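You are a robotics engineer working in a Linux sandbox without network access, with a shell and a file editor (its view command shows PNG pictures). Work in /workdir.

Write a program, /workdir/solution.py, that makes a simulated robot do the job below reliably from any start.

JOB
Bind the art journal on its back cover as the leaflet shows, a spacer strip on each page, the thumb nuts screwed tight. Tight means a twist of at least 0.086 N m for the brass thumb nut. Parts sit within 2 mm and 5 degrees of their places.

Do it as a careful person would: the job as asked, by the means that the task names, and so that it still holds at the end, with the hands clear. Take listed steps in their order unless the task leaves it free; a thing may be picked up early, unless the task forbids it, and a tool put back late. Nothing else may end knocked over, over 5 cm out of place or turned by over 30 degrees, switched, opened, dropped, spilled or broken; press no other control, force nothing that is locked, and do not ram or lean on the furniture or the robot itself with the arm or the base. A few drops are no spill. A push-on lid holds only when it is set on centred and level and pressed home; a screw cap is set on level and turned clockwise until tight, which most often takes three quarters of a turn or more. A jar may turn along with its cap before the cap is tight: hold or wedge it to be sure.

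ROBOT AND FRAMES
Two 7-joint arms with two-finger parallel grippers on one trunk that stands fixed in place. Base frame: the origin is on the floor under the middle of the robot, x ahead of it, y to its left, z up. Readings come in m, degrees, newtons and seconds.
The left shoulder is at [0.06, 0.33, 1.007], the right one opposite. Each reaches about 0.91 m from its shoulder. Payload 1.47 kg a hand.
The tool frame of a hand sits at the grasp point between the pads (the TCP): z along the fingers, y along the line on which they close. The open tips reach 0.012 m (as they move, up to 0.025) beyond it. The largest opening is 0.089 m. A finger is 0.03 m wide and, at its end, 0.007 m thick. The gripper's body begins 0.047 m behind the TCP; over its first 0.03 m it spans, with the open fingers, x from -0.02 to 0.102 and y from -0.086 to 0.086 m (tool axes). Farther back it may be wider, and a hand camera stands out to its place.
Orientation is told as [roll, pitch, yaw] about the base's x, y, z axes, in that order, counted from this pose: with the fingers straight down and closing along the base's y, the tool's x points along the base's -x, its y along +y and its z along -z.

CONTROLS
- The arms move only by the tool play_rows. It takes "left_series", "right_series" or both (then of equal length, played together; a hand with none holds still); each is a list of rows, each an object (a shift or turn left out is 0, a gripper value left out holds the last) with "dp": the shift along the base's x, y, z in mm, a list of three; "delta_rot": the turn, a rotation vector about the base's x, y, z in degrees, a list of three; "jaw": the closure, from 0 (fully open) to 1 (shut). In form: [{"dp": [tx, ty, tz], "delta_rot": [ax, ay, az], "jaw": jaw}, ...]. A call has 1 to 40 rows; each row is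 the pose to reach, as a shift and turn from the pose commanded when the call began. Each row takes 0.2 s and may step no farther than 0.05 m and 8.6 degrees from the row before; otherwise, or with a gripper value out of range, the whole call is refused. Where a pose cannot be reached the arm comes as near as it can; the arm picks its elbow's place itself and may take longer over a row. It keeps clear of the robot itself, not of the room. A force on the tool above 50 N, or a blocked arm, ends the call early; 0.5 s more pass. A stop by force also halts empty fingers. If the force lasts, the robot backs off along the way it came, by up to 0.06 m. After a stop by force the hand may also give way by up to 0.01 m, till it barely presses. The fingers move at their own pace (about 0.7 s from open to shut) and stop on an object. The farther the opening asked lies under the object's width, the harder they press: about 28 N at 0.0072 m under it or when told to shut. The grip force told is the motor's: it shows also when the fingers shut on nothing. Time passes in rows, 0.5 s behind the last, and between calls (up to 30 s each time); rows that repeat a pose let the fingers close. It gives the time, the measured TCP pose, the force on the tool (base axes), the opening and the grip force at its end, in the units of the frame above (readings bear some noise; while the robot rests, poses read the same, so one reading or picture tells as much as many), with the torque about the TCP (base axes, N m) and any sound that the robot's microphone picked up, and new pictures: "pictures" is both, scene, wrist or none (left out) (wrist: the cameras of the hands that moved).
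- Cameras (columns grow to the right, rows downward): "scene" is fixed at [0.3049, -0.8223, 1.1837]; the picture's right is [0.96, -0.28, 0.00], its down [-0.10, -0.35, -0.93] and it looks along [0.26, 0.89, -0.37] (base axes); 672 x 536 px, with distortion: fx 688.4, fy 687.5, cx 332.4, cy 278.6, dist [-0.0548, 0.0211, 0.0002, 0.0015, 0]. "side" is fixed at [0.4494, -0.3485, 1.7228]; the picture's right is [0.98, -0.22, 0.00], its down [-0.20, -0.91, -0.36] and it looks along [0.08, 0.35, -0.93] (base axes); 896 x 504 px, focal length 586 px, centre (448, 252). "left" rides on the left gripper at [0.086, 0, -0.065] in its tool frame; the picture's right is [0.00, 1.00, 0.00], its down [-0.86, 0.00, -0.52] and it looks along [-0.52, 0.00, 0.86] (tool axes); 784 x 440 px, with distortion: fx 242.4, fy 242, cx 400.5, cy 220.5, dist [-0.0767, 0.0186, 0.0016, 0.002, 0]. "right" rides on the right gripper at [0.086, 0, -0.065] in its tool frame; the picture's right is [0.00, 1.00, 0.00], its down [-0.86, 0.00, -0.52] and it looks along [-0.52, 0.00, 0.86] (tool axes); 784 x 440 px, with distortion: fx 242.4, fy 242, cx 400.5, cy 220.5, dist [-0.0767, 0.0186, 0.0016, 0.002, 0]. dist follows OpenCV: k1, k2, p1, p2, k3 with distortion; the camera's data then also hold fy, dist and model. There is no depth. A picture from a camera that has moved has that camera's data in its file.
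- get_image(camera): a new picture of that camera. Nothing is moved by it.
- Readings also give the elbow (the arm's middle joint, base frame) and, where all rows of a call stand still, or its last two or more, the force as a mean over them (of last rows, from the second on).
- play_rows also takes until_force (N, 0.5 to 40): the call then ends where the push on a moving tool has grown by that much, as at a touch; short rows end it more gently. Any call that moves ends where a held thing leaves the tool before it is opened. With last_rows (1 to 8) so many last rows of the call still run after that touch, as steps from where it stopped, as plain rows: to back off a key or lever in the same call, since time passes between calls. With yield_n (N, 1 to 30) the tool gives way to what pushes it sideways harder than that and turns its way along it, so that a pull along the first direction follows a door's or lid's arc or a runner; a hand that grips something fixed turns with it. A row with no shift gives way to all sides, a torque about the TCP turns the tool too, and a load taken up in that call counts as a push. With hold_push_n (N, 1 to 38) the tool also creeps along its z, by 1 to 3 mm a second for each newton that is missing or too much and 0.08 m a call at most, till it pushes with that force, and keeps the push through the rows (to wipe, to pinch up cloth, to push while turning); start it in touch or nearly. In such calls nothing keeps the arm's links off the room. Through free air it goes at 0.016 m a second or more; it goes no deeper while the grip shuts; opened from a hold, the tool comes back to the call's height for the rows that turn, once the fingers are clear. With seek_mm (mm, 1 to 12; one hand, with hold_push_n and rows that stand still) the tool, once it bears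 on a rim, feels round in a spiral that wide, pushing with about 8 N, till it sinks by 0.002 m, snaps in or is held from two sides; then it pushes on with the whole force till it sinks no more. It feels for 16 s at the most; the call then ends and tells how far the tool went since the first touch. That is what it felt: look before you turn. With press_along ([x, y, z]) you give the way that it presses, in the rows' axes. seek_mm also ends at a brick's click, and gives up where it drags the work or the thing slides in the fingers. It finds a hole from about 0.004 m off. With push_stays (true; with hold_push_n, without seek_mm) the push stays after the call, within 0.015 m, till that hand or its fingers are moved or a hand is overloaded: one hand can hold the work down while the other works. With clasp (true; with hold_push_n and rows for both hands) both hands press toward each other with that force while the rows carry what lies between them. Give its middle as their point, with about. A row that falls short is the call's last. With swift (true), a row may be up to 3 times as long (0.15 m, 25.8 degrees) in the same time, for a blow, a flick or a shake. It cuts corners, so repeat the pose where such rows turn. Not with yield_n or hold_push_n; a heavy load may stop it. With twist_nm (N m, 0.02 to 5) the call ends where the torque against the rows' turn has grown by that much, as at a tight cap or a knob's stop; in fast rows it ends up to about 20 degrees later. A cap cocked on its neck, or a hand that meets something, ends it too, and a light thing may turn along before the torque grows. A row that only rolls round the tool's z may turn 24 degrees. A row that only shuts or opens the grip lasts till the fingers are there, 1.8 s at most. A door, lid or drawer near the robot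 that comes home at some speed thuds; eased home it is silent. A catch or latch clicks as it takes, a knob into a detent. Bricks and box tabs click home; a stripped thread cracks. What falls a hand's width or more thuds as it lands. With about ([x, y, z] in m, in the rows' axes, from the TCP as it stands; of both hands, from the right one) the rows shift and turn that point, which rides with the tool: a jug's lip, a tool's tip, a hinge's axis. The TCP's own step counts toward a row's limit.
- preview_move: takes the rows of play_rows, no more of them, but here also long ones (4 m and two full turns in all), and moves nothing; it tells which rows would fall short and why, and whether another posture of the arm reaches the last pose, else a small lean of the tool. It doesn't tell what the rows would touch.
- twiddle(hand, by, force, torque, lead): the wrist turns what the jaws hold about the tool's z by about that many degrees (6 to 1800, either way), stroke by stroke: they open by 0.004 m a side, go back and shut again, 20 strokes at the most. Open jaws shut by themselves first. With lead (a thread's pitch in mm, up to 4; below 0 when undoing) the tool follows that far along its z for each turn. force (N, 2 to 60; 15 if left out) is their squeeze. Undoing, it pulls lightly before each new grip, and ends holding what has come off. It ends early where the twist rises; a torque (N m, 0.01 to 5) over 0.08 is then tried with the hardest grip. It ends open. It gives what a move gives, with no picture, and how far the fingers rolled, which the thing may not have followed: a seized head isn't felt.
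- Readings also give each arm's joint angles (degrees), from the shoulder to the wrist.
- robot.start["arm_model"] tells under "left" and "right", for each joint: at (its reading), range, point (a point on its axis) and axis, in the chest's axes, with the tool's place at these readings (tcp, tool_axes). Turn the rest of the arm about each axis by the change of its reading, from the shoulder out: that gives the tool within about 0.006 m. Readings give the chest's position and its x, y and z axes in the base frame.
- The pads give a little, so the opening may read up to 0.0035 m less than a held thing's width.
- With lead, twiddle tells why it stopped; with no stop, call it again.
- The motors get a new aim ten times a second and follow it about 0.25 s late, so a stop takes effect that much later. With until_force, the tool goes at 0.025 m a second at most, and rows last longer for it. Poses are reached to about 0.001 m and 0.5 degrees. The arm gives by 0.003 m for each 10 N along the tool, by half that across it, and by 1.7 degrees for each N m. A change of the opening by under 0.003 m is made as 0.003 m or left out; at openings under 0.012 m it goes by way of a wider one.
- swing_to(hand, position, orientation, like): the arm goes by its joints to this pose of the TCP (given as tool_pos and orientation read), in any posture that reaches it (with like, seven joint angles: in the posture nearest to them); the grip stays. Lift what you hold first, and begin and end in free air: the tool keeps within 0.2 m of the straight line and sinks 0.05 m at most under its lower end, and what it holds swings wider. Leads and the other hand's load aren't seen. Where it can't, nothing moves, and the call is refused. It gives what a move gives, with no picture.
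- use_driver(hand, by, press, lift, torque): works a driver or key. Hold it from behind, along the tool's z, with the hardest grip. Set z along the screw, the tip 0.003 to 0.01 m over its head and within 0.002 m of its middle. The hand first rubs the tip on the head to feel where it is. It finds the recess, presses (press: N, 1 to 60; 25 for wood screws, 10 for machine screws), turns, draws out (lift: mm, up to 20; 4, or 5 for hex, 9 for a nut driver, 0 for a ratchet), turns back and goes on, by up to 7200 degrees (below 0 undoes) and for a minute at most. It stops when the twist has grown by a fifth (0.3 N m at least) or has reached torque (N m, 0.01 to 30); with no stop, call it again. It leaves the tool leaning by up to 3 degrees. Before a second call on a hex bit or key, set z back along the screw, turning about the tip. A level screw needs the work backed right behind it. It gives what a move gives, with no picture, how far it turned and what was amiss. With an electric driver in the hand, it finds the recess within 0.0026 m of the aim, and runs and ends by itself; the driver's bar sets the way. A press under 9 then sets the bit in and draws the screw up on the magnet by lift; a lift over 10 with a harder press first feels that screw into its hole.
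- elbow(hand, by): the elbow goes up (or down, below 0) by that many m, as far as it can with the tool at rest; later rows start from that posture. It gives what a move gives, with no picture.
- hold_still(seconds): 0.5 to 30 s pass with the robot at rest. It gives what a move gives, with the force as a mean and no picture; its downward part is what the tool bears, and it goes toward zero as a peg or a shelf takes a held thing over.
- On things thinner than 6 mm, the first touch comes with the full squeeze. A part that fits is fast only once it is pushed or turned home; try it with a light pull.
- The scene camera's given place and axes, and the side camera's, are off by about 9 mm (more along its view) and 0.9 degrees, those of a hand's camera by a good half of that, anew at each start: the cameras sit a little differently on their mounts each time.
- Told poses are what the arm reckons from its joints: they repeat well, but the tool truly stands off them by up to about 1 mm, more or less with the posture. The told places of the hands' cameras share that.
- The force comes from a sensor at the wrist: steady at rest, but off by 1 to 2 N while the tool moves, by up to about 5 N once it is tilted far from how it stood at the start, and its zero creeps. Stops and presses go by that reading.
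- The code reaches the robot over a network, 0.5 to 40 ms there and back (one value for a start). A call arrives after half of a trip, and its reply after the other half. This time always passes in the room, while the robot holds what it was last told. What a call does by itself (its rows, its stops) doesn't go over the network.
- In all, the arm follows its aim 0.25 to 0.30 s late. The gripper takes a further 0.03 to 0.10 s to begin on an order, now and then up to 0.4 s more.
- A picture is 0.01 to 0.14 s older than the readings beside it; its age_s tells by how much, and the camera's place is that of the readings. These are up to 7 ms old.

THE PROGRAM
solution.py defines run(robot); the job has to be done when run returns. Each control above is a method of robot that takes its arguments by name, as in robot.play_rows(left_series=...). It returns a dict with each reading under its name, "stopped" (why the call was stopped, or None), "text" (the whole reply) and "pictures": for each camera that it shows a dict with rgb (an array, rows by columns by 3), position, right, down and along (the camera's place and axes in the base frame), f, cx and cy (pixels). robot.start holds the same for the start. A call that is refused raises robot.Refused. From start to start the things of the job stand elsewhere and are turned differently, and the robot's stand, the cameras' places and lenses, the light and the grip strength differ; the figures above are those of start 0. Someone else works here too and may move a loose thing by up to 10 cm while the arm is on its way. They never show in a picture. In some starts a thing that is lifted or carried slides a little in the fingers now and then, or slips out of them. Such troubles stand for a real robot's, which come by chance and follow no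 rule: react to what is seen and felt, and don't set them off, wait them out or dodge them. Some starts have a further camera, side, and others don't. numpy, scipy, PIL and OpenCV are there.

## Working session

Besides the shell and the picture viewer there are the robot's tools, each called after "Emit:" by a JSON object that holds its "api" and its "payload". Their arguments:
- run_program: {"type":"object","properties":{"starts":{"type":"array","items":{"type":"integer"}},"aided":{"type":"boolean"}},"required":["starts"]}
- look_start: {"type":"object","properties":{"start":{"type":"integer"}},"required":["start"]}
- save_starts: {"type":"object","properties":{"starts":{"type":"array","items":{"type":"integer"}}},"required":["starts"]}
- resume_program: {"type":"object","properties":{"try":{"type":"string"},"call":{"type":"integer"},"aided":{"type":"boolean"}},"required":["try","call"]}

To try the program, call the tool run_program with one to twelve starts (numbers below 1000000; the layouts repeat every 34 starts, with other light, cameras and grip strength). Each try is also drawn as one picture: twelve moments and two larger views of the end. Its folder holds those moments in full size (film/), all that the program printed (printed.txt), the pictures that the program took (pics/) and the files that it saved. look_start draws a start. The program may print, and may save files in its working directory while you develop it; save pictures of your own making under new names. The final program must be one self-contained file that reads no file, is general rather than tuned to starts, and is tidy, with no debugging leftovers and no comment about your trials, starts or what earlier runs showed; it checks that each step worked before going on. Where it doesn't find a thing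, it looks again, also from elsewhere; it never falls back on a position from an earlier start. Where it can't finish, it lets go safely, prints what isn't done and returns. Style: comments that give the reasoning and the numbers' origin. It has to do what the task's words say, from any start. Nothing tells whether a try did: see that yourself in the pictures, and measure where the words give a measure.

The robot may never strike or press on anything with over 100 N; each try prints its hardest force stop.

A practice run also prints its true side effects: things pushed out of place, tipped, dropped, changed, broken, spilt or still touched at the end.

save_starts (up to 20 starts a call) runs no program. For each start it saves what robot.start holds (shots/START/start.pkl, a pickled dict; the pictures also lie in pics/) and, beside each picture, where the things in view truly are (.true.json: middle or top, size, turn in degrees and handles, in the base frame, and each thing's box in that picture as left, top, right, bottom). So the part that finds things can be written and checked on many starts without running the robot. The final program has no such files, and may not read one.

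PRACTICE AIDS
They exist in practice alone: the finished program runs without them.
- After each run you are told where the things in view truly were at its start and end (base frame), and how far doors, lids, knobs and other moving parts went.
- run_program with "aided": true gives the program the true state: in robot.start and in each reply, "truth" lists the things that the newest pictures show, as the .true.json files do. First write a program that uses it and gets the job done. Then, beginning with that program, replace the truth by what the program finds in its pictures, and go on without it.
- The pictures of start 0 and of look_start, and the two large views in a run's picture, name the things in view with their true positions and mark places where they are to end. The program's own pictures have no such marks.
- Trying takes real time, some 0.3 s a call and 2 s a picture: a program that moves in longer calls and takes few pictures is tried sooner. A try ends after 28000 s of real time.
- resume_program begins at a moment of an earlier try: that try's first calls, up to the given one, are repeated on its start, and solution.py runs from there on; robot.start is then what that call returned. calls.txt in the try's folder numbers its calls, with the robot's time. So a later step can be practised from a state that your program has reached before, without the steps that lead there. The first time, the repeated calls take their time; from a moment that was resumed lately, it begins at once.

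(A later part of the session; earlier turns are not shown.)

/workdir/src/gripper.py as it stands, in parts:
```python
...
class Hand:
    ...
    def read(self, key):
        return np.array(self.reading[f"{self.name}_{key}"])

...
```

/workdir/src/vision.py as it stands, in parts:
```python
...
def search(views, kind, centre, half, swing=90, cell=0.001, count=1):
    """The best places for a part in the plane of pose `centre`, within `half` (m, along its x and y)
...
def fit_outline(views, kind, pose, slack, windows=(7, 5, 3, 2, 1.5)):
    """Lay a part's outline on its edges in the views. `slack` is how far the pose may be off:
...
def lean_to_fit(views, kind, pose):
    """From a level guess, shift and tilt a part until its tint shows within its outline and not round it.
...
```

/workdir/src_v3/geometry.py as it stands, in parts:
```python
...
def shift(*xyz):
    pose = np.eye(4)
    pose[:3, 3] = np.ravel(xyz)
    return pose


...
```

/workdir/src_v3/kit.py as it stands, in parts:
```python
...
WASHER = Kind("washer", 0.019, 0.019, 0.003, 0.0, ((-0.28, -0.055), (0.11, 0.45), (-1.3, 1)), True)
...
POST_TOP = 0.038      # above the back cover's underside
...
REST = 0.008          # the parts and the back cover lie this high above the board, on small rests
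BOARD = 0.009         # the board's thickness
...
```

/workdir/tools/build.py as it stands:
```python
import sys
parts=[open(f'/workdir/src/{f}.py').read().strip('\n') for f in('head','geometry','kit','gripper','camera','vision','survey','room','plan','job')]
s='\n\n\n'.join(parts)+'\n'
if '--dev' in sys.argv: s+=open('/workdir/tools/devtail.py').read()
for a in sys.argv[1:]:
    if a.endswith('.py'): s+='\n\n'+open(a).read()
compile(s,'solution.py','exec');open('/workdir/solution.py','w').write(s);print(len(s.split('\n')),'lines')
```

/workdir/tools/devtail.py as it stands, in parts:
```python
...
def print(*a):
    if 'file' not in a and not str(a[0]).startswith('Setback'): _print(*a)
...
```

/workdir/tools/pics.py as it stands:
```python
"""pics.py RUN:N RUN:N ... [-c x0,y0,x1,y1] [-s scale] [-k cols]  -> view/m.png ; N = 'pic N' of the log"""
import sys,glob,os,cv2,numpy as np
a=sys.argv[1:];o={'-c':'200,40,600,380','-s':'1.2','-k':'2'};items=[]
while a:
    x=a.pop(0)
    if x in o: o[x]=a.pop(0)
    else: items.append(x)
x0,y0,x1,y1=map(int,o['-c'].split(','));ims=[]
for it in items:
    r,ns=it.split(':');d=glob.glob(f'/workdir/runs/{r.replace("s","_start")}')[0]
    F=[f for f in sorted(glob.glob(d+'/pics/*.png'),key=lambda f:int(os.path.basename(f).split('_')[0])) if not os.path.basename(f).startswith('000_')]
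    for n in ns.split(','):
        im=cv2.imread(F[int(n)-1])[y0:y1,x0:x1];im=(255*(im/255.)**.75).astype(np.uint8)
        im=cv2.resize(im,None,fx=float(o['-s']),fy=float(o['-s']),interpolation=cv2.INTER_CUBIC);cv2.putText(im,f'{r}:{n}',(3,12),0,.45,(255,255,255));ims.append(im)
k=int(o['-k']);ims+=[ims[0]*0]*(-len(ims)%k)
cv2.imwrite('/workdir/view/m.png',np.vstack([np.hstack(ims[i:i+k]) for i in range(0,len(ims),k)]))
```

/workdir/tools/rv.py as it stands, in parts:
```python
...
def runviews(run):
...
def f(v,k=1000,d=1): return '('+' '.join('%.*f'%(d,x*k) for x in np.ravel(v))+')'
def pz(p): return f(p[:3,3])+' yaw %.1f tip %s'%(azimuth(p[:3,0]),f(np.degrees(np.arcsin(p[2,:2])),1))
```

View /workdir/view/m.png

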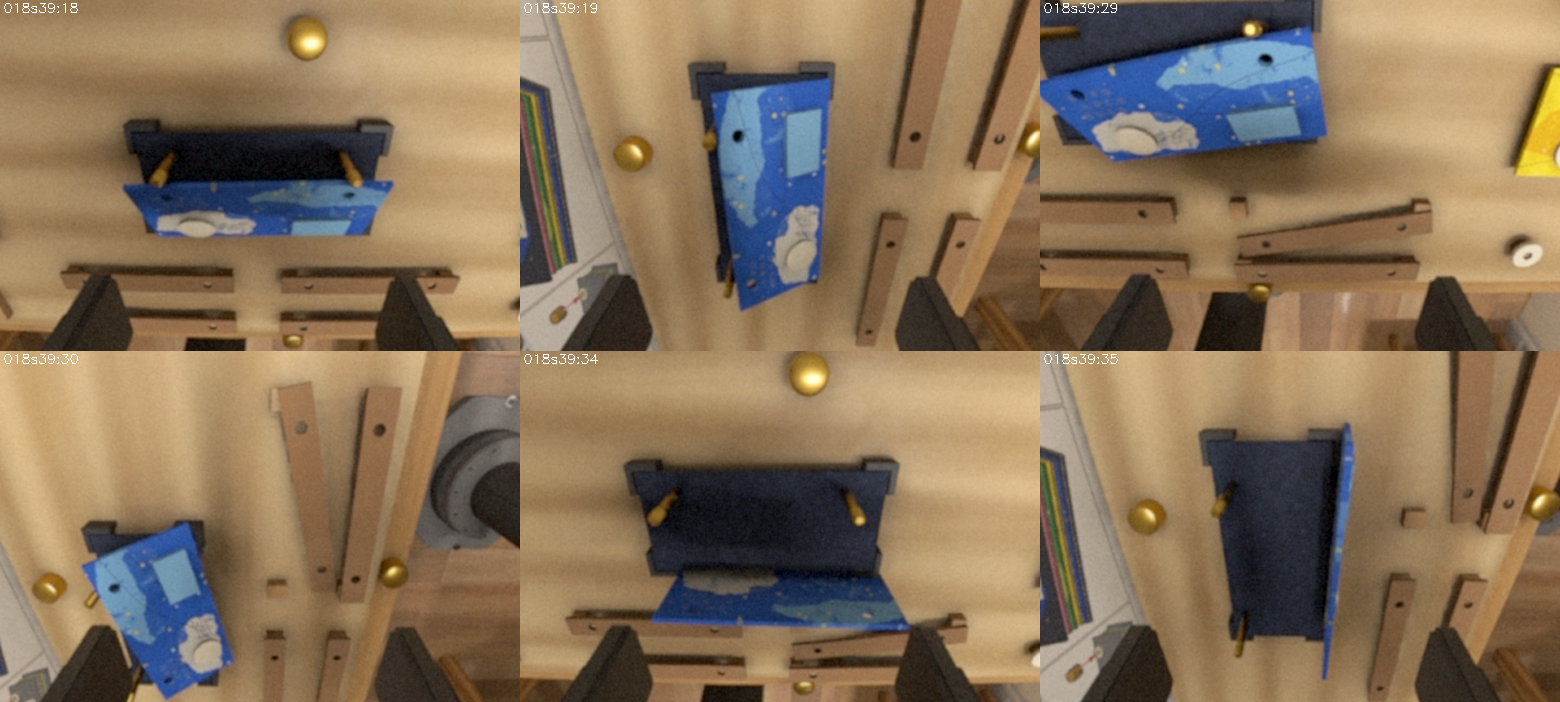

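```bash
cd /workdir; sed -n 1301,1316p runs/016_start2/log.txt | grep pic; sed -n 1228,1243p runs/016_start2/log.txt | grep pic; cat tools/rv.py; cat src/camera.py src/survey.py
```

```text
  #921 pic 202 right
  #924 pic 203 right
  #927 pic 204 right
  #868 pic 190 right
  #871 pic 191 right
  #874 pic 192 right
exec(open('/workdir/tools/lib.py').read());sys.path.insert(0,'/workdir/tools')
from replay import load_run,pixels
import re
def runviews(run):
    R=load_run(run);d=glob.glob(f'/workdir/runs/{run}')[0];out=[];st=None
    for n,kw,r in R[1:]:
        if n=='get_image': out.append((kw['camera'],st,r))
        else: st=r
    M={}
    ms=re.findall(r"mount \('\((.*?)\)'",open(d+'/log.txt').read())
    for h,m in zip(('right','left'),ms): M[h]=np.array([float(x) for x in m.split()])/1000
    Bd={}
    def get(i):
        cam,st,r=out[i-1];v=mkview(pixels(r)['pictures'][cam],M[cam],st,cam);v.truth=r.get('truth');v.board=Bd.get(cam);return v
    V=[get(i) for i in range(1,13)]
    for c in('left','right'): Bd[c]=np.median([v.find_board_tint() for v in V if v.cam==c],axis=0)
    get.n=len(out)
    return get
def f(v,k=1000,d=1): return '('+' '.join('%.*f'%(d,x*k) for x in np.ravel(v))+')'
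def pz(p): return f(p[:3,3])+' yaw %.1f tip %s'%(azimuth(p[:3,0]),f(np.degrees(np.arcsin(p[2,:2])),1))
BOARD_TINT = (0.23, -0.46, 5.0)   # the board's own tint, before a camera's cast and exposure


def mean_seen(values):
    values = np.ravel(values)
    return np.nanmean(values) if np.isfinite(values).any() else np.nan


class View:
    """One picture, the place of the camera that took it, and the convex bodies of the hand that hide part of it."""

    def __init__(self, picture, bodies=(), mount=np.zeros(6), board=None):
        self.rgb = picture["rgb"]
        self.focal = np.array([picture["f"], picture.get("fy") or picture["f"]])
        self.centre = np.array([picture["cx"], picture["cy"]])
        self.dist = np.array(picture.get("dist") if picture.get("dist") is not None else np.zeros(5), float)
        self.origin = np.array(picture["position"], float)
        self.axes = Rot.from_matrix(np.transpose([picture[k] for k in ("right", "down", "along")])).as_matrix()
        self.bodies, self.board, self.alike = bodies, board, {}
        self.remount(mount)

    def remount(self, mount):
        """Correct the camera's pose by a shift and a rotation vector in its own axes."""
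        self.origin = self.origin + self.axes @ mount[:3]
        self.axes = self.axes @ Rot.from_rotvec(mount[3:]).as_matrix()
        self.hide([])

    def hide(self, bodies):
        """Take no notice of what shows where these convex bodies are."""
        self.bodies = [*self.bodies, *bodies]
        hidden = np.zeros(self.rgb.shape[:2], np.uint8)
        for corners in self.bodies:
            cv2.fillConvexPoly(hidden, cv2.convexHull(self.project(corners).round().astype(np.int32)), 1)
        self.hidden = cv2.dilate(hidden, np.ones((3, 3), np.uint8))

    def sample(self, image, pixels):
        """Values of an image of this view at pixels; NaN outside it and behind the hand."""
        u, v = pixels.astype(np.float32).transpose(2, 0, 1)
        values = cv2.remap(image, u, v, cv2.INTER_LINEAR)
        values[cv2.remap(self.hidden, u, v, cv2.INTER_NEAREST, borderValue=1) > 0] = np.nan
        return values

    @cached_property
    def colour(self):
        return cv2.GaussianBlur(self.rgb.astype(np.float32), (0, 0), 0.6)

    def raw_tint(self):
        red, green, blue = np.log(self.colour + 4).transpose(2, 0, 1)
        return np.dstack([red - green, blue - green, green])

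    def find_board_tint(self):
        """How the lit board shows in this picture: the commonest tint near the board's own."""
        some, board = self.raw_tint()[::3, ::3].reshape(-1, 3), np.array(BOARD_TINT)
        for spread in (0.13, 0.08, 0.06):
            alike = some[np.hypot(some[:, 0] - board[0], (some[:, 1] - board[1]) / 1.5) < spread]
            if len(alike) > 50:
                board = np.median(alike[alike[:, 2] >= np.percentile(alike[:, 2], 70)], axis=0)
        return board

    @cached_property
    def tint(self):
        """The tint against the board's. Shade is lit by the warm room, so it is redder and less blue; that is taken out."""
        tint = self.raw_tint() - (self.find_board_tint() if self.board is None else self.board)
        return (tint + tint[..., 2:].clip(-1.5, 0) * (0.07, -0.1, 0)).astype(np.float32)

    def likeness(self, bounds):
        """0 to 1 for each pixel: does its tint lie within these (softened) bounds?"""
        if bounds not in self.alike:
            alike = np.ones(self.hidden.shape, np.float32)
            for channel, (low, high) in zip(self.tint.transpose(2, 0, 1), bounds):
                for bound, inward in ((low, 1), (high, -1)):
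                    soft = inward * (0.025 + 0.12 * abs(bound))
                    alike *= ramp(channel, bound - soft, bound + soft)
            if bounds in (NUT.tint, GOLD):   # the highlight on brass has the colour of the lamp
                alike[binary_fill_holes(alike > 0.5) & (self.tint[..., 2] > 0)] = 1.0
            self.alike[bounds] = alike
        return self.alike[bounds]

    def share(self, bounds, points):
        """How much of what shows at these points has this tint; NaN if none of them shows."""
        return mean_seen(self.sample(self.likeness(bounds), self.project(points)[None]))

    def project(self, points):
        local = (points - self.origin) @ self.axes
        xy = np.clip(local[..., :2] / np.maximum(local[..., 2:], 1e-4), -4.0, 4.0)
        x, y = xy[..., 0], xy[..., 1]
        k1, k2, p1, p2, k3 = self.dist
        r2 = x * x + y * y
        gain = 1 + r2 * (k1 + r2 * (k2 + r2 * k3))
        return np.stack([x * gain + 2 * p1 * x * y + p2 * (r2 + 2 * x * x),
                         y * gain + 2 * p2 * x * y + p1 * (r2 + 2 * y * y)], -1) * self.focal + self.centre

    def rays(self, pixels):
        """Unit rays through pixels, in the camera's own axes."""
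        flat = cv2.undistortPointsIter(((pixels - self.centre) / self.focal)[:, None], np.eye(3), self.dist,
                                       None, None, (cv2.TERM_CRITERIA_COUNT, 30, 0))[:, 0]
        return unit(np.c_[flat, np.ones(len(flat))])


def calibrate(views):
    """Find how a hand camera really sits on its mount, from pictures of the still scene.

    Two rays to the same spot of texture must meet; the mount is chosen so that they do. Returns
    the mount's correction and the spots' places, or None if the pictures do not settle it.
    """
    sift = cv2.SIFT_create(contrastThreshold=0.015, enable_precise_upscale=True)
    features = []
    for view in views:
        spots, marks = sift.detectAndCompute(cv2.cvtColor(view.rgb, cv2.COLOR_RGB2GRAY), 1 - view.hidden)
        features.append((view.rays(np.array([s.pt for s in spots])), marks))
    pairs = [(i, j, features[i][0][best.queryIdx], features[j][0][best.trainIdx])
             for i in range(len(views)) for j in range(i)
             for best, second in cv2.BFMatcher().knnMatch(features[i][1], features[j][1], k=2)
             if best.distance < 0.7 * second.distance]
    first, second, ray1, ray2 = map(np.array, zip(*pairs))
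    origins, axes = np.array([v.origin for v in views]), np.array([v.axes for v in views])

    def meet(mount):
        origin, frame = origins + axes @ mount[:3], axes @ Rot.from_rotvec(mount[3:]).as_matrix()
        a, b = np.einsum("nij,nj->ni", frame[first], ray1), np.einsum("nij,nj->ni", frame[second], ray2)
        base, normal = origin[second] - origin[first], np.cross(a, b)
        sine = np.linalg.norm(normal, axis=1) + 1e-9
        far1, far2 = ((np.cross(base, r) * normal).sum(1) / sine ** 2 for r in (b, a))
        miss = (base * normal).sum(1) / sine / np.hypot(far1, far2) * views[0].focal[0]
        sound = (np.minimum(far1, far2) > 0.08) & (np.maximum(far1, far2) < 1.5) & (sine > 0.05)
        return miss, sound, origin[first] + a * far1[:, None]

    mount = np.zeros(6)
    for pixels in (6.0, 1.5, 0.5):
        miss, sound, _ = meet(mount)
        keep = sound & (abs(miss) < 3 * pixels)
        fit = least_squares(lambda m: meet(m)[0][keep], mount, loss="cauchy", f_scale=pixels, x_scale=0.002)
        mount = fit.x
    miss, sound, places = meet(mount)
    keep = sound & (abs(miss) < 0.7)
    doubt = 0.4 * np.sqrt(np.diag(np.linalg.pinv(fit.jac.T @ fit.jac)))   # for rays good to 0.4 pixels
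    return (mount, places[keep]) if keep.sum() > 100 and doubt[:3].max() < 0.0006 else None
# ---------------------------------------------------------------------------------------------
# Finding the things. `bench` is a level frame under the back cover's middle, x away from the robot.
# ---------------------------------------------------------------------------------------------
def find_bench(views):
    """The bench, to a few cm, from far-off views; None if they do not show it.

    The four pages show in the same place in all views only on the plane in which they lie. The
    back cover is the plate on that plane that is navy all over; the front one bears a label.
    """
    def pages_at(height):   # looked for in all that the arms can reach in front of the robot
        shown, points = plan_view(views, [page.tint for page in PAGES], shift(0.65, 0, height), (0.40, 0.70), 0.006)
        scores = [cv2.blur(s, (11, 11)) for s in shown]
        return sum(s.max() for s in scores), [points.reshape(-1, 3)[s.argmax()] for s in scores]

    height = max(np.arange(0.60, 0.96, 0.02), key=lambda h: pages_at(h)[0])
    height = max(height + np.arange(-0.015, 0.016, 0.005), key=lambda h: pages_at(h)[0])
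    pages, places = pages_at(height)
    middle = shift(np.mean(places, axis=0) - BLUE.thick * Z) @ turn(Z, -90)
    score, pose = search(views, BACK, middle, (0.30, 0.20), swing=45, cell=0.004)[0]
    return pose @ turn(Z, 90) if pages > 0 and score > 0.2 else None


def find_level(spots, bench):
    """The height of the pages' undersides: most of the texture near the bench is the art on them."""
    heights = spots[(abs(apply(invert(bench), spots)) < (0.15, 0.35, 0.06)).all(axis=1), 2]
    alike = abs(heights - heights[:, None]) < 0.003
    return np.median(heights[alike[alike.sum(axis=1).argmax()]]) - BLUE.thick


def find_leaflet(spots, bench):
    """The middle of the leaflet's lower edge (x across it, y up it, z out of it), or None: most
    of the textured spots above and behind the board lie on its plane."""
    local = apply(invert(bench), spots)
    spots = spots[(local[:, 2] > 0.02) & (local[:, 0] > 0) & (np.linalg.norm(local, axis=1) < 0.5)]
    if len(spots) < 30:
        return None
    threes = spots[np.random.default_rng(0).integers(len(spots), size=(300, 3))]
    normals = np.cross(threes[:, 1] - threes[:, 0], threes[:, 2] - threes[:, 0])
    on = abs(spots @ normals.T - (threes[:, 0] * normals).sum(1)) < 0.003 * np.linalg.norm(normals, axis=1)
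    spots = spots[on[:, on.sum(0).argmax()]]
    normal = np.linalg.svd(spots - spots.mean(0), full_matrices=False)[2][2]
    normal *= np.sign(normal[2])
    across = unit(np.cross(Z, normal))
    pose = shift(spots.mean(0))
    pose[:3, :3] = np.transpose([across, np.cross(normal, across), normal])
    # Its margins are blank, so it is taken to stand as nearly behind the book as the print allows.
    printed, half = apply(invert(pose), spots)[:, 0], LEAFLET[0] / 2
    middle = np.clip((invert(pose) @ bench)[0, 3], np.percentile(printed, 99) - half, np.percentile(printed, 1) + half)
    return pose @ shift(middle, (bench[2, 3] - REST - pose[2, 3]) / pose[2, 1], 0)


def covers(kind, pose, point, margin=0.0):
    return (abs(apply(invert(pose), point)[:2]) < (kind.length / 2 + margin, kind.width / 2 + margin)).all()


def find_parts(views, kind, bench, others, drops):
    """All parts of a kind that lie flat, these `drops` under the height of the rests, as (score, pose),
    the best first. `others` are parts known to be there, whose art must not be mistaken for one."""
    least = {STRIP: 0.5, WASHER: 0.6, NUT: 0.5}.get(kind, 0.3)   # between a part's score and the best of the clutter
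    found = [hit for drop in drops
             for hit in search(views, kind, bench @ shift(0, 0, -drop) @ turn(Z, -90), (0.42, 0.25), cell=0.002, count=12)]
    parts = []
    for score, pose in sorted(found, key=lambda hit: -hit[0]):
        taken = [(part.kind, part.pose) for part in others] + [(kind, known) for _, known in parts]
        if score < least or any(covers(*known, pose[:3, 3], 0.004) for known in taken):
            continue
        top = apply(pose, circle(0.005, kind.thick))
        if kind is not NUT or mean_seen([view.share(GOLD, top) for view in views]) > 0.3:
            parts.append((score, pose))
    return parts


class Part:
    def __init__(self, kind, pose):
        self.kind, self.pose = kind, pose
        self.home = pose   # where it lay at first, on its rests
        self.lost = False  # if so, the pose is only where it was last known to be
        self.missed = []   # poses in which a hand failed to get hold of it
        self.aimed_at = []   # places toward which it was slid
```

```bash
cd /workdir; python3 tools/pics.py 016s2:202,203,204,190,191,192 -c 200,60,600,330 -s 1.3 -k 3
cat > tools/w1.py <<'E'
exec(open('/workdir/tools/rv.py').read())
g=runviews('016_start2')
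for ids,ar in (((202,203,204),(.667,-.017)),((190,191,192),(.614,-.069))):
    views=[g(i) for i in ids];around=shift(*ar,.757);kind=WASHER
    hits=[hit for z in np.arange(-REST-BOARD,POST_TOP,BOARD) for hit in search(views,kind,around@shift(0,0,z),(.12,.12),cell=.002,count=2)]
    for s,p in sorted(hits,key=lambda h:-h[0])[:8]:
        s2,p2=lean_to_fit(views,kind,p);fit=fit_outline(views,kind,p2,(0.003,0.003,0.003,4,4,2),(5,3,2,1.5))
        print('%.2f'%s,f(p[:3,3]),'| %.2f'%s2,pz(p2),'|',pz(fit.pose),np.round(fit.support,2))
    print()
E
python3 tools/build.py >/dev/null; python3 tools/w1.py
```

```text
0.87 (659.0 -77.0 749.0) | 0.99 (658.2 -77.1 751.6) yaw -0.1 tip (1.7 5.1) | (658.1 -77.1 752.5) yaw 0.0 tip (0.6 4.0) [0.61 0.67 0.67 0.6 ]
0.61 (667.0 -17.0 776.0) | 0.84 (666.9 -17.7 781.5) yaw 0.0 tip (-2.4 0.9) | (667.4 -17.7 780.8) yaw 0.0 tip (-2.3 1.9) [0.94 0.75 0.86 0.8 ]
0.60 (659.0 -77.0 758.0) | 0.99 (658.2 -77.2 751.6) yaw -0.0 tip (1.1 4.9) | (658.1 -77.1 752.5) yaw 0.0 tip (0.3 3.8) [0.61 0.67 0.67 0.6 ]
0.57 (633.0 -13.0 776.0) | 0.83 (634.3 -12.6 781.2) yaw 0.0 tip (-1.8 3.2) | (634.5 -11.9 780.7) yaw 0.0 tip (-1.8 0.7) [0.7  0.6  0.98 0.73]
0.54 (765.0 17.0 794.0) | 0.39 (764.0 17.8 795.7) yaw 0.0 tip (-3.8 0.7) | (765.3 16.4 794.5) yaw 0.1 tip (-10.0 1.6) [0.33 0.41 0.42 0.2 ]
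0.53 (659.0 -77.0 740.0) | 0.99 (658.2 -77.2 751.6) yaw -0.0 tip (1.1 4.9) | (658.1 -77.1 752.5) yaw 0.0 tip (0.4 3.8) [0.61 0.67 0.67 0.6 ]
0.49 (637.0 -13.0 785.0) | 0.83 (634.3 -12.6 781.2) yaw 0.0 tip (-1.2 2.8) | (634.5 -11.9 780.7) yaw 0.0 tip (-1.6 0.8) [0.7  0.56 0.98 0.73]
0.48 (767.0 -5.0 785.0) | 0.39 (764.9 -7.1 788.8) yaw -0.5 tip (-5.1 -10.2) | (763.5 -7.2 789.5) yaw -0.8 tip (-7.1 -9.5) [0.08 0.3  0.16 0.29]

0.88 (654.0 -77.0 749.0) | 0.99 (654.7 -77.1 751.4) yaw 0.1 tip (-2.8 3.1) | (654.6 -77.1 752.2) yaw 0.0 tip (-2.1 2.7) [0.59 0.66 0.68 0.62]
0.84 (614.0 -71.0 749.0) | 0.99 (613.6 -70.2 751.0) yaw 0.1 tip (-4.5 3.7) | (613.5 -70.3 750.8) yaw 0.3 tip (-6.4 4.6) [0.84 0.89 0.88 0.71]
0.62 (668.0 -17.0 776.0) | 0.85 (666.8 -17.6 780.8) yaw 0.0 tip (-0.8 3.4) | (667.2 -17.6 780.6) yaw 0.1 tip (-1.9 2.8) [0.91 0.76 0.79 0.79]
0.58 (656.0 -77.0 758.0) | 0.99 (654.7 -77.1 751.4) yaw 0.1 tip (-2.3 2.6) | (654.6 -77.1 752.2) yaw 0.0 tip (-2.0 2.5) [0.61 0.65 0.68 0.62]
0.51 (652.0 -79.0 740.0) | 0.99 (654.7 -77.1 751.4) yaw 0.1 tip (-2.5 3.1) | (654.6 -77.1 752.2) yaw 0.0 tip (-2.0 2.8) [0.63 0.66 0.68 0.62]
0.50 (616.0 -71.0 758.0) | 0.99 (613.6 -70.2 750.9) yaw 0.1 tip (-4.1 3.7) | (613.5 -70.3 750.8) yaw 0.3 tip (-6.0 4.5) [0.84 0.87 0.89 0.71]
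0.48 (512.0 53.0 776.0) | 0.23 (498.7 55.9 762.5) yaw 0.3 tip (2.2 -14.8) | (497.7 56.2 762.9) yaw 0.5 tip (2.9 -14.5) [0.25 0.05 0.16 0.21]
0.46 (518.0 53.0 785.0) | 0.23 (498.5 56.1 761.9) yaw -0.0 tip (-0.3 -14.2) | (497.4 56.5 762.7) yaw 0.1 tip (0.2 -13.9) [0.23 0.01 0.12 0.26]
```

View /workdir/view/m.png

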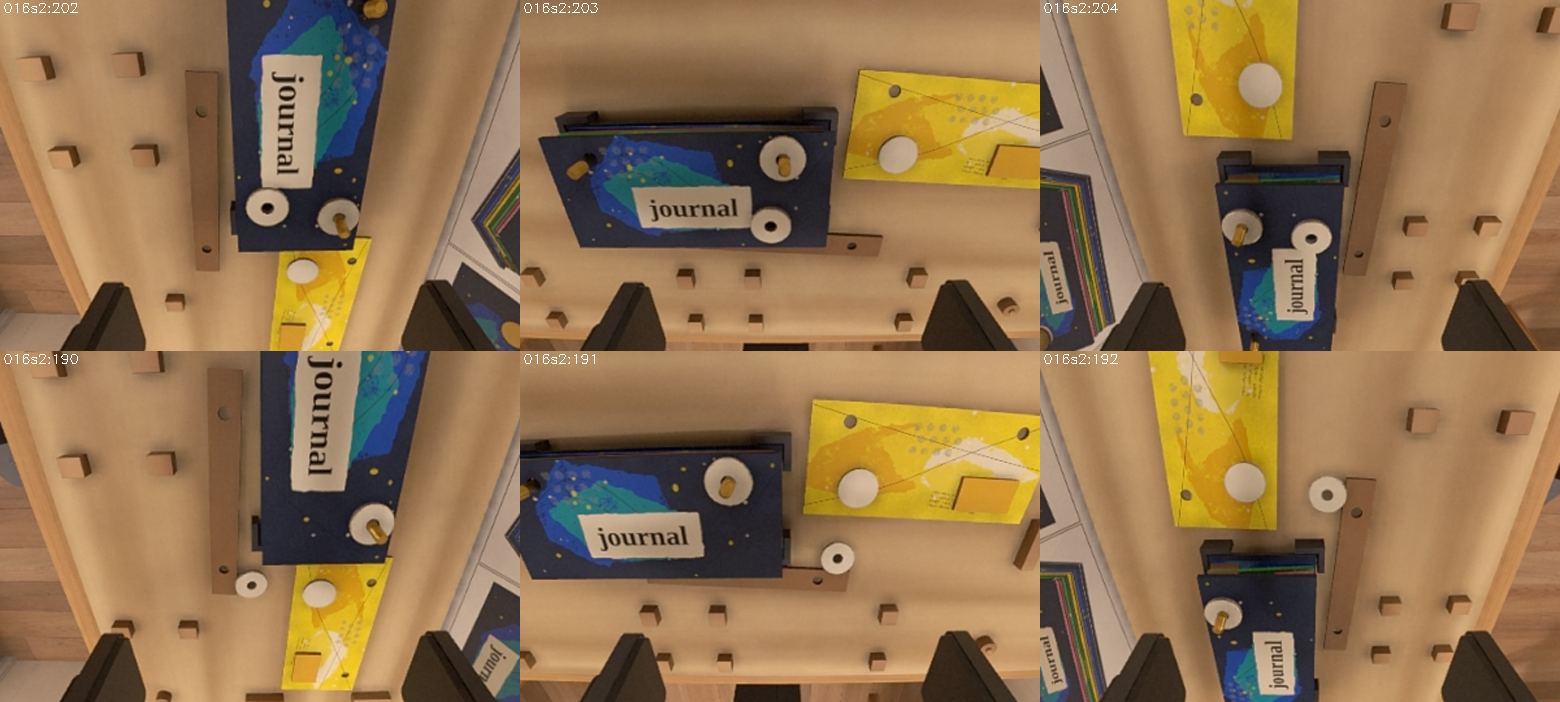

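```bash
cd /workdir; grep -n -A22 "^== blue" runs/018_start39/log.txt | grep -v "pic " | cut -c1-210 | sed -n 22,70p
```

```text
89-    SLIDE (-80 -2) cpu 19
90-  #72 t120 r n23  (676.2 -125.3 839.7) F(0.1 0.0 0.2) Tz-0.01 w3.2  
91-  #73 t121 r n3  (676.0 -125.5 810.0) F(0.2 0.2 0.1) Tz0.00 w3.2  
92-  #74 t124 r n15 until=3 (675.9 -125.8 796.3) F(-0.6 -0.1 1.0) Tz-0.01 w3.2 STOP the force on the tool ch 
93-    left 7.7
94-  #75 t131 r n27 hold_=3 press=[0, 0, -1] until=7 (596.2 -127.3 773.6) F(-0.4 -1.0 6.3) Tz0.04 w0.0  
95-  #76 t132 r n1  (596.6 -127.3 776.6) F(1.6 0.1 -1.3) Tz0.02 w11.5  
96-!! SETBACK the blue page had to be slid clear
97-  #77 t134 r n5  (596.4 -126.9 839.7) F(0.2 0.3 -0.1) Tz-0.01 w11.9  
98-  #78 t135 r n1  (609.6 -127.2 848.7) F(0.1 0.3 -0.1) Tz0.00 w88.6  
100-  #81 t139 r n12  (610.1 -126.7 849.5) F(0.0 0.6 -0.2) Tz0.00 w88.6  
102-  #84 t143 r n12  (610.2 -126.8 848.7) F(0.1 0.1 0.1) Tz0.00 w88.6  
104-      lean 0.77 (690.3 -125.3 774.4) yaw 91.4 tip (0.6 -28.6)
105-      lean 0.77 (690.3 -125.2 774.5) yaw 91.4 tip (0.5 -28.8)
106-      lean 0.77 (690.3 -125.3 774.3) yaw 91.4 tip (0.7 -29.0)
107-      lean 0.77 (690.3 -125.3 774.3) yaw -88.6 tip (-0.6 28.5)
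108-      lean 0.77 (690.3 -125.3 774.3) yaw -88.6 tip (-0.6 28.8)
109-    fit blue page 3 (690.3 -125.5 775.2) yaw 91.1 tip (0.1 -29.9) sup (0.84 0.97 0.93 0.92) b0.18  TRUE (689 -126) z (760 792) yaw -89.0 tilt 30
110-    fit blue page 3 (689.4 -126.1 773.7) yaw 91.3 tip (0.4 -0.0) sup (0.21 0.34 0.22 0.07) b0.02  TRUE (689 -126) z (760 792) yaw -89.0 tilt 30
--
112:== blue page (690.3 -125.5 775.2) yaw -88.9 tip (-0.1 29.9) right roll -4 pitch 4 off 20 c233 facing -180 cpu 27 wall 254
113-  #87 t157 r n25  (685.8 -105.6 845.1) F(0.0 0.0 0.1) Tz0.00 w59.5  
115-    fit blue page 1 (690.1 -125.3 775.2) yaw -89.1 tip (-0.2 30.0) sup (0.90 0.97 0.70 0.80) b-0.01  TRUE (689 -126) z (760 792) yaw -89.0 tilt 30
116-    fit blue page 1 (690.1 -125.3 775.2) yaw -89.1 tip (-0.2 29.9) sup (0.90 0.97 0.69 0.83) b-0.02  TRUE (689 -126) z (760 792) yaw -89.0 tilt 30
117-  #90 t159 r n1  (685.9 -105.4 840.7) F(0.1 0.4 0.2) Tz-0.01 w59.5  
119-    fit blue page 2 (690.2 -125.3 775.3) yaw -89.1 tip (-0.2 30.0) sup (0.90 0.97 0.69 0.82) b-0.01  TRUE (689 -126) z (760 792) yaw -89.0 tilt 30
120-    fit blue page 2 (690.2 -125.3 775.3) yaw -89.1 tip (-0.3 30.0) sup (0.90 0.97 0.70 0.83) b-0.02  TRUE (689 -126) z (760 792) yaw -89.0 tilt 30
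121-  #93 t168 r n35 until=3 (686.0 -104.8 788.8) F(0.1 0.1 0.1) Tz0.00 w59.5  
122-    left -0.3
123-  #94 t169 r n2  (687.6 -104.7 792.9) F(0.0 -0.2 4.6) Tz-0.07 w48.3  
124-  #95 t171 r n2  (687.6 -104.7 792.9) F(0.0 0.2 0.1) Tz-0.01 w59.8  
125-!! SETBACK the blue page was not gripped
126-  #96 t172 r n4  (685.8 -105.4 842.0) F(0.0 0.2 -0.1) Tz-0.01 w59.8  
127-  #97 t174 r n3  (690.8 -124.7 848.8) F(0.1 0.7 -0.3) Tz0.00 w88.9  
129-  #100 t178 r n12  (689.9 -125.2 848.8) F(0.0 0.3 0.3) Tz0.00 w88.9  
131-  #103 t182 r n12  (690.1 -124.6 849.7) F(0.2 0.3 0.2) Tz0.00 w88.9  
133-      lean 0.77 (692.2 -125.1 774.7) yaw -90.2 tip (-0.3 29.5)
134-      lean 0.77 (692.1 -125.0 774.8) yaw -89.9 tip (0.1 29.6)
--
141:== blue page (691.6 -125.2 775.2) yaw -90.3 tip (0.0 31.0) None cpu 33 wall 307
142-    SLIDE (-57 -56) cpu 33
143-  #106 t193 r n23  (677.0 -125.4 838.8) F(0.5 0.1 -0.1) Tz0.00 w3.5  
144-  #107 t194 r n3  (676.9 -124.9 809.5) F(-0.3 0.1 0.2) Tz0.00 w3.5  
145-  #108 t198 r n15 until=3 (676.9 -124.5 796.9) F(-0.7 0.0 1.3) Tz0.01 w3.2 STOP the force on the tool ch 
146-    left 8.7
147-  #109 t203 r n27 hold_=3 press=[0, 0, -1] until=7 (628.3 -173.0 773.7) F(-0.1 -0.5 0.9) Tz0.00 w3.5 STOP the force on the tool ch 
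148-  #110 t204 r n1  (629.1 -171.1 778.6) F(0.1 0.3 -0.1) Tz-0.01 w11.5  
149-!! SETBACK the blue page had to be slid clear
150-  #111 t206 r n5  (628.8 -171.3 839.0) F(0.0 -0.4 -0.2) Tz-0.01 w11.5  
```

```bash
cd /workdir; sed -n 158,190p runs/018_start39/log.txt | grep -v "pic \|lean" | cut -c1-210; for r in 016s5 016s7 016s2 016s11 016s16 016s22; do python3 tools/ev.py $r | grep -o "\[p[0-9]* -\?[0-9]* -\?[0-9]* z[0-9]* t-\?[0-9]*,-\?\(1[5-9]\|[2-8][0-9]\) [^[]*\][^[]*" | cut -c1-90| sed "s/^/$r /"; done
```

```text
    fit blue page 3 (685.7 -132.3 770.7) yaw -81.5 tip (5.0 29.2) sup (0.95 0.88 0.83 0.94) b0.18  TRUE (684 -133) z (750 793) yaw -81.0 tilt 31
    fit blue page 3 (686.9 -132.3 770.8) yaw -81.5 tip (4.8 0.0) sup (0.24 0.12 0.18 0.45) b-0.03  TRUE (684 -133) z (750 793) yaw -81.0 tilt 31
    ASTRAY blue page (685.7 -132.3 770.7) yaw -81.5 tip (5.0 29.2) TRUE (684 -133) z (750 793) yaw -81.0 tilt 31
== blue page (685.7 -132.3 770.7) yaw -81.5 tip (5.0 29.2) right roll 4 pitch 0 off 20 c55 facing -180 cpu 41 wall 364
  #121 t230 r n26  (680.9 -112.2 842.6) F(0.2 0.0 0.1) Tz0.00 w59.5  
    fit blue page 1 (685.4 -132.8 770.5) yaw -81.6 tip (5.1 29.6) sup (0.98 0.96 0.78 0.92) b-0.02  TRUE (684 -133) z (750 793) yaw -81.0 tilt 31
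    fit blue page 1 (685.4 -132.7 770.6) yaw -81.6 tip (5.1 29.6) sup (0.98 0.96 0.78 0.91) b-0.03  TRUE (684 -133) z (750 793) yaw -81.0 tilt 31
  #124 t231 r n1  (680.2 -113.1 837.7) F(0.1 0.2 0.3) Tz-0.01 w59.5  
    fit blue page 2 (685.3 -132.6 770.7) yaw -81.6 tip (5.1 29.8) sup (0.97 0.94 0.76 0.92) b-0.00  TRUE (684 -133) z (750 793) yaw -81.0 tilt 31
    fit blue page 2 (685.3 -132.6 770.7) yaw -81.6 tip (5.1 29.9) sup (0.98 0.94 0.78 0.93) b-0.01  TRUE (684 -133) z (750 793) yaw -81.0 tilt 31
  #127 t241 r n39 until=3 (680.5 -112.6 780.9) F(0.2 0.2 0.3) Tz-0.01 w59.5  
    left 0.7
  #128 t242 r n2  (680.5 -112.5 780.9) F(0.2 0.2 0.3) Tz-0.01 w43.7  
  #129 t243 r n2  (680.5 -112.6 780.9) F(0.3 0.3 0.3) Tz-0.01 w59.5  
!! SETBACK the blue page was not gripped
  #130 t245 r n5  (679.9 -112.7 843.1) F(0.4 0.2 0.2) Tz-0.01 w59.5  
  #131 t246 r n3  (685.1 -132.4 850.2) F(0.1 0.3 0.3) Tz-0.01 w88.9  
  #134 t250 r n12  (685.0 -133.1 848.8) F(0.2 0.1 0.0) Tz0.00 w88.9  
  #137 t254 r n12  (685.5 -132.4 849.5) F(0.4 0.1 0.4) Tz0.00 w88.9  
016s5 [p38 2 -0 z80 t3,23 T64-98 t24] PRESSED
016s5 [p67 4 237 z56 t-0,-16 T49-70 t16] - NOREACH; 
016s5 [p70 4 237 z56 t-0,-16 T49-70 t16] - NOREACH; 
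016s5 [p73 4 237 z56 t-0,-17 T49-70 t16] - NOREACH; 
016s5 [p76 4 237 z56 t-0,-16 T49-70 t16] - NOREACH; 
016s5 [p79 4 237 z56 t-0,-16 T49-70 t16] - NOREACH; 
016s5 [p82 4 237 z56 t-0,-16 T49-70 t16] - NOREACH;
016s5 [p119 -37 238 z50 t11,-54 TERR17 53-70 t11] - NOREACH; 
016s7 [p19 2 0 z79 t-2,22 T65-96 t23] PRESSED
016s2 [p108 2 1 z80 t-1,23 T67-96 t23] PRESSED
016s11 [p19 -4 2 z77 t-0,40 T60-00 t40] L0p4 LAID? NOTYET; 
016s11 [p139 -18 23 z64 t0,16 T56-75 t15] - NOREACH; 
016s11 [p142 -18 23 z64 t-0,16 T56-75 t15] - NOREACH;
016s16 [p19 2 0 z74 t-3,20 T61-93 t21] PRESSED
016s16 [p174 0 1 z81 t0,-15 T74-91 t14] PRESSED
016s16 [p179 0 2 z81 t0,-18 T73-92 t16]
016s16 [p189 0 1 z81 t0,-17 T72-92 t16]
016s16 [p199 0 0 z81 t0,-17 T72-92 t16] NOGRIP; 
016s16 [p209 0 1 z81 t-0,-18 T72-92 t16] NOGRIP; 
016s16 [p219 0 2 z81 t0,-18 T72-92 t16] WASHERBAD; 
016s16 [p230 0 1 z81 t-0,-17 T72-92 t16] SLIP;
016s16 [p240 0 1 z81 t-0,17 T72-92 t16]
016s16 [p250 0 1 z81 t0,-18 T72-92 t16] the nut did not go onto its post; LAID L8 bookX 
016s16 [p260 1 0 z81 t-0,16 T72-92 t16] NOTTHERE; 
016s16 [p269 1 0 z80 t-0,16 T72-92 t16] the nut did not go onto its post; LAID L8 bookX 
016s16 [p279 1 -0 z80 t-0,16 T72-92 t16] NOTTHERE;
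016s16 [p288 1 -0 z81 t0,-16 T72-92 t16] the nut did not go onto its post; LAID L0 bookX 
016s16 [p298 1 0 z80 t0,-16 T72-92 t16]
```

```bash
cd /workdir; cp -r src src_v4; cat tools/hard.py; cat tools/devtail.py | cut -c1-260
```

```text
src=open('/workdir/tools/plantest.py').read().split("if __name__")[0];exec(src)
def case(s,idx,x,y,z,tx=0,ty=0,nstack=0):
    hands,R,parts=world(s);p=parts[idx];h=.003
    for q in parts[1:idx]:
        if not q.kind.round: q.pose=parts[0].pose@shift(0,BACK.spine-q.kind.spine,h);h+=q.kind.thick
    p.pose=R.bench@shift(x/1e3,y/1e3,(z-757)/1e3)@turn(Z,-90)@turn(Y,-tx)@turn(X,ty)
    PL=Planner(hands,hands[1],R,parts,p);t0=time.time();g=PL.grasp(p.pose,rough=True);t1=time.time()
    o='%d %s (%d,%d,%d) t%d,%d: '%(s,p.kind.name[:5],x,y,z,tx,ty)
    if g: o+='%s r%d p%d o%d c%d ov%.1f'%(g.hand.name[0],g.grip.roll,round(np.degrees(np.arcsin(g.grip.pose[2,1]))),g.grip.offset*1e3,g.cost,1e3*overlap_of(p.kind,p.pose,g.grip,PL.settled(g)))
    by=PL.slide();t2=time.time();hd=hands[int(y>0)];f=PL.fingertip(hd,by);b,l=bearing_and_lean(f)
    print(o,'| slide',(by[:2]*1e3).round(),'bearing %.0f lean %.0f'%(b,np.linalg.norm(l)),'strain %.0f'%strain(hd,f,R,.004),'t %.1f %.1f'%(t1-t0,t2-t1))
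for c in [(11,1,-90,236,755.5,0,-14),(22,1,-84,236,755.5,0,-15),(11,3,-2,0,771,0,14),(11,5,76,233,757),(22,5,36,236,758.5,0,-3),(16,2,-46,43,749),(16,2,-46,0,749),(16,4,-44,-28,752,3,0),(5,9,-18,-17,781,0,5),(11,1,-4,2,777,0,40),(11,1,-16,20,760),(23,7,-16,-20,776),(11,10,-21,-56,784),(11,10,-40,-56,752,0,25),(11,10,0,-76,749),(11,12,42,10,749)]: case(*c)


# ===== DEV TAIL (not in the final program) =====
import pickle as _pk, time as _tm, traceback as _tb, sys as _sys
_LOG = open('log.txt', 'w', buffering=1) if not globals().get('_REPLAY') else _sys.stdout
_CAP = 2500
class _TimeUp(Exception): pass
_REC = []; _TRUTH = [None]; _NPIC = [0]
def _f(v, k=1000, d=1): return '(' + ' '.join('%.*f' % (d, x * k) for x in np.ravel(v)) + ')'
def _log(*a): _LOG.write(' '.join(map(str, a)) + '\n')
def _pz(p): return _f(p[:3, 3]) + ' yaw %.1f tip %s' % (azimuth(p[:3, 0]), _f(np.degrees(np.arcsin(p[2, :2])), 1))
def _tr(kind, pose):
    key = {'washer': 'cream washer', 'thumb nut': 'brass thumb nut'}.get(kind.name, kind.name)
    T = [t for t in _TRUTH[0] or [] if t['name'] == key]
    if not T: return ''
    t = min(T, key=lambda t: np.linalg.norm(np.array(t['centre']) - pose[:3, 3]))
    return ' TRUE %s z %s yaw %s tilt %s' % (_f(t['centre'][:2], d=0), _f(t['foot_top_z'], d=0), t['yaw'], t['tilt'])
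class _Rec:
    def __init__(s, robot): s._r = robot; s.start = robot.start; s.Refused = robot.Refused; s.keep('start', {}, robot.start)
    def keep(s, name, kw, r):
        q = dict(r); q['pictures'] = {n: {k: v for k, v in p.items() if k != 'rgb'} for n, p in (r.get('pictures') or {}).items()}
        _REC.append((name, kw, q))
        if r.get('truth') is not None: _TRUTH[0] = r['truth']
    def __getattr__(s, name):
        def call(**kw):
            r = getattr(s._r, name)(**kw); s.keep(name, kw, r)
            if r.get('time', 0) > _CAP: raise _TimeUp()
            if name == 'get_image': _NPIC[0] += 1; _log('  #%d pic %d %s' % (len(_REC) - 1, _NPIC[0], kw['camera']))
            elif name != 'hold_still':
                h = kw.get('hand') or ('left' if 'left_series' in kw else 'right'); rows = kw.get(h + '_series', [])
                extra = [l for l in r['text'].split('\n') if not l.startswith(('left', 'right', 'time', 'chest', 'stopped'))]; extra = [e[-45:] for e in extra]
                _log('  #%d t%.0f %s n%d %s %s F%s Tz%.2f w%.1f %s %s' % (len(_REC) - 1, r['time'], h[0], len(rows), ' '.join('%s=%s' % (k[:5], v) for k, v in kw.items() if not k.endswith('series')), _f(r[h + '_tool_pos']), _f(r[h + '_wrist_force'], 1), r[h + 
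            return r
        return call
def _wrap(name, show, owner=None):
    old = getattr(owner, name) if owner else globals()[name]
    def new(*a, **k):
        r = old(*a, **k); show(r, *a, **k); return r
    setattr(owner, name, new) if owner else globals().__setitem__(name, new)
_wrap('fit_outline', lambda r, v, kind, *a, **k: _log('    fit', kind.name, len(v), _pz(r.pose), 'sup', _f(r.support, 1, 2), 'b%.2f' % r.bias, _tr(kind, r.pose)))
def _lg(r, pl, place, seat=None, rough=False):
    if _sys._getframe(2).f_code.co_name != 'slide' and (seat is not None or r is None):
        _log('== %s %s' % (pl.part.kind.name, _pz(place)), r and '%s roll %.0f pitch %.0f off %.0f c%.0f facing %s' % (r.hand.name, r.grip.roll, np.degrees(np.arcsin(r.grip.pose[2, 1])), r.grip.offset * 1000, r.cost, r.facing), 'cpu %.0f wall %.0f' % (_tm.proc
_wrap('grasp', _lg, Planner)
_wrap('slide', lambda r, pl: _log('    SLIDE', _f(r[:2], d=0), 'cpu %.0f' % _tm.process_time()), Planner)
_wrap('choose_stroke', lambda r, *a, **k: _log('    stroke', r[0].handicap, r[1:]))
_wrap('calibrate', lambda r, *a, **k: _log('    mount', r and (_f(r[0]), len(r[1]))))
_wrap('find_bench', lambda r, *a, **k: _log('    bench', None if r is None else _pz(r)))
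_wrap('offer', lambda r, job, part, grasp: _log('    held vs grip', _pz(grasp.grip.pose @ job.hold), 'seat', _pz(grasp.seat)), Job)
_wrap('see_book', lambda r, job: _log('    book', r, _pz(job.stack[0].pose), _tr(BACK, job.stack[0].pose)), Job)
_wrap('see_astray', lambda r, v, kind, *a: _log('    ASTRAY', kind.name, None if r is None else _pz(r) + _tr(kind, r)))
_wrap('lean_to_fit', lambda r, *a: _log('      lean %.2f' % r[0], _pz(r[1])))
_wrap('seek', lambda r, h, g: _log('    SEEK'), Hand)
_wrap('press_spine', lambda r, *a: _log('    PRESSED'), Job)
_wrap('add', lambda r, job, kind, post: _log('DONE', kind.name, len(job.stack) - 1), Job)
_wrap('lay_down', lambda r, job, part: _log('    LAID', _pz(part.pose), part.lost), Job)
_wrap('sink', lambda r, *a: _log('    left %.1f' % (r * 1000)), Hand)
_oi = Setback.__init__
def _ni(s, *a): _oi(s, *a); _log('!! SETBACK', *a)
_print = print
def print(*a):
    if 'file' not in a and not str(a[0]).startswith('Setback'): _print(*a)
Setback.__init__ = _ni
_run = run; _T0 = _tm.time()
def run(robot):
    try: _run(_Rec(robot))
    except _TimeUp: _log('TIME UP'); print('time up')
    except Exception: _log(_tb.format_exc()); print(_tb.format_exc()[-600:])
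    finally:
        _log('END cpu %.0f wall %.0f' % (_tm.process_time(), _tm.time() - _T0))
        if not globals().get('_REPLAY'): _pk.dump(_REC, open('rec.pkl', 'wb'))
```

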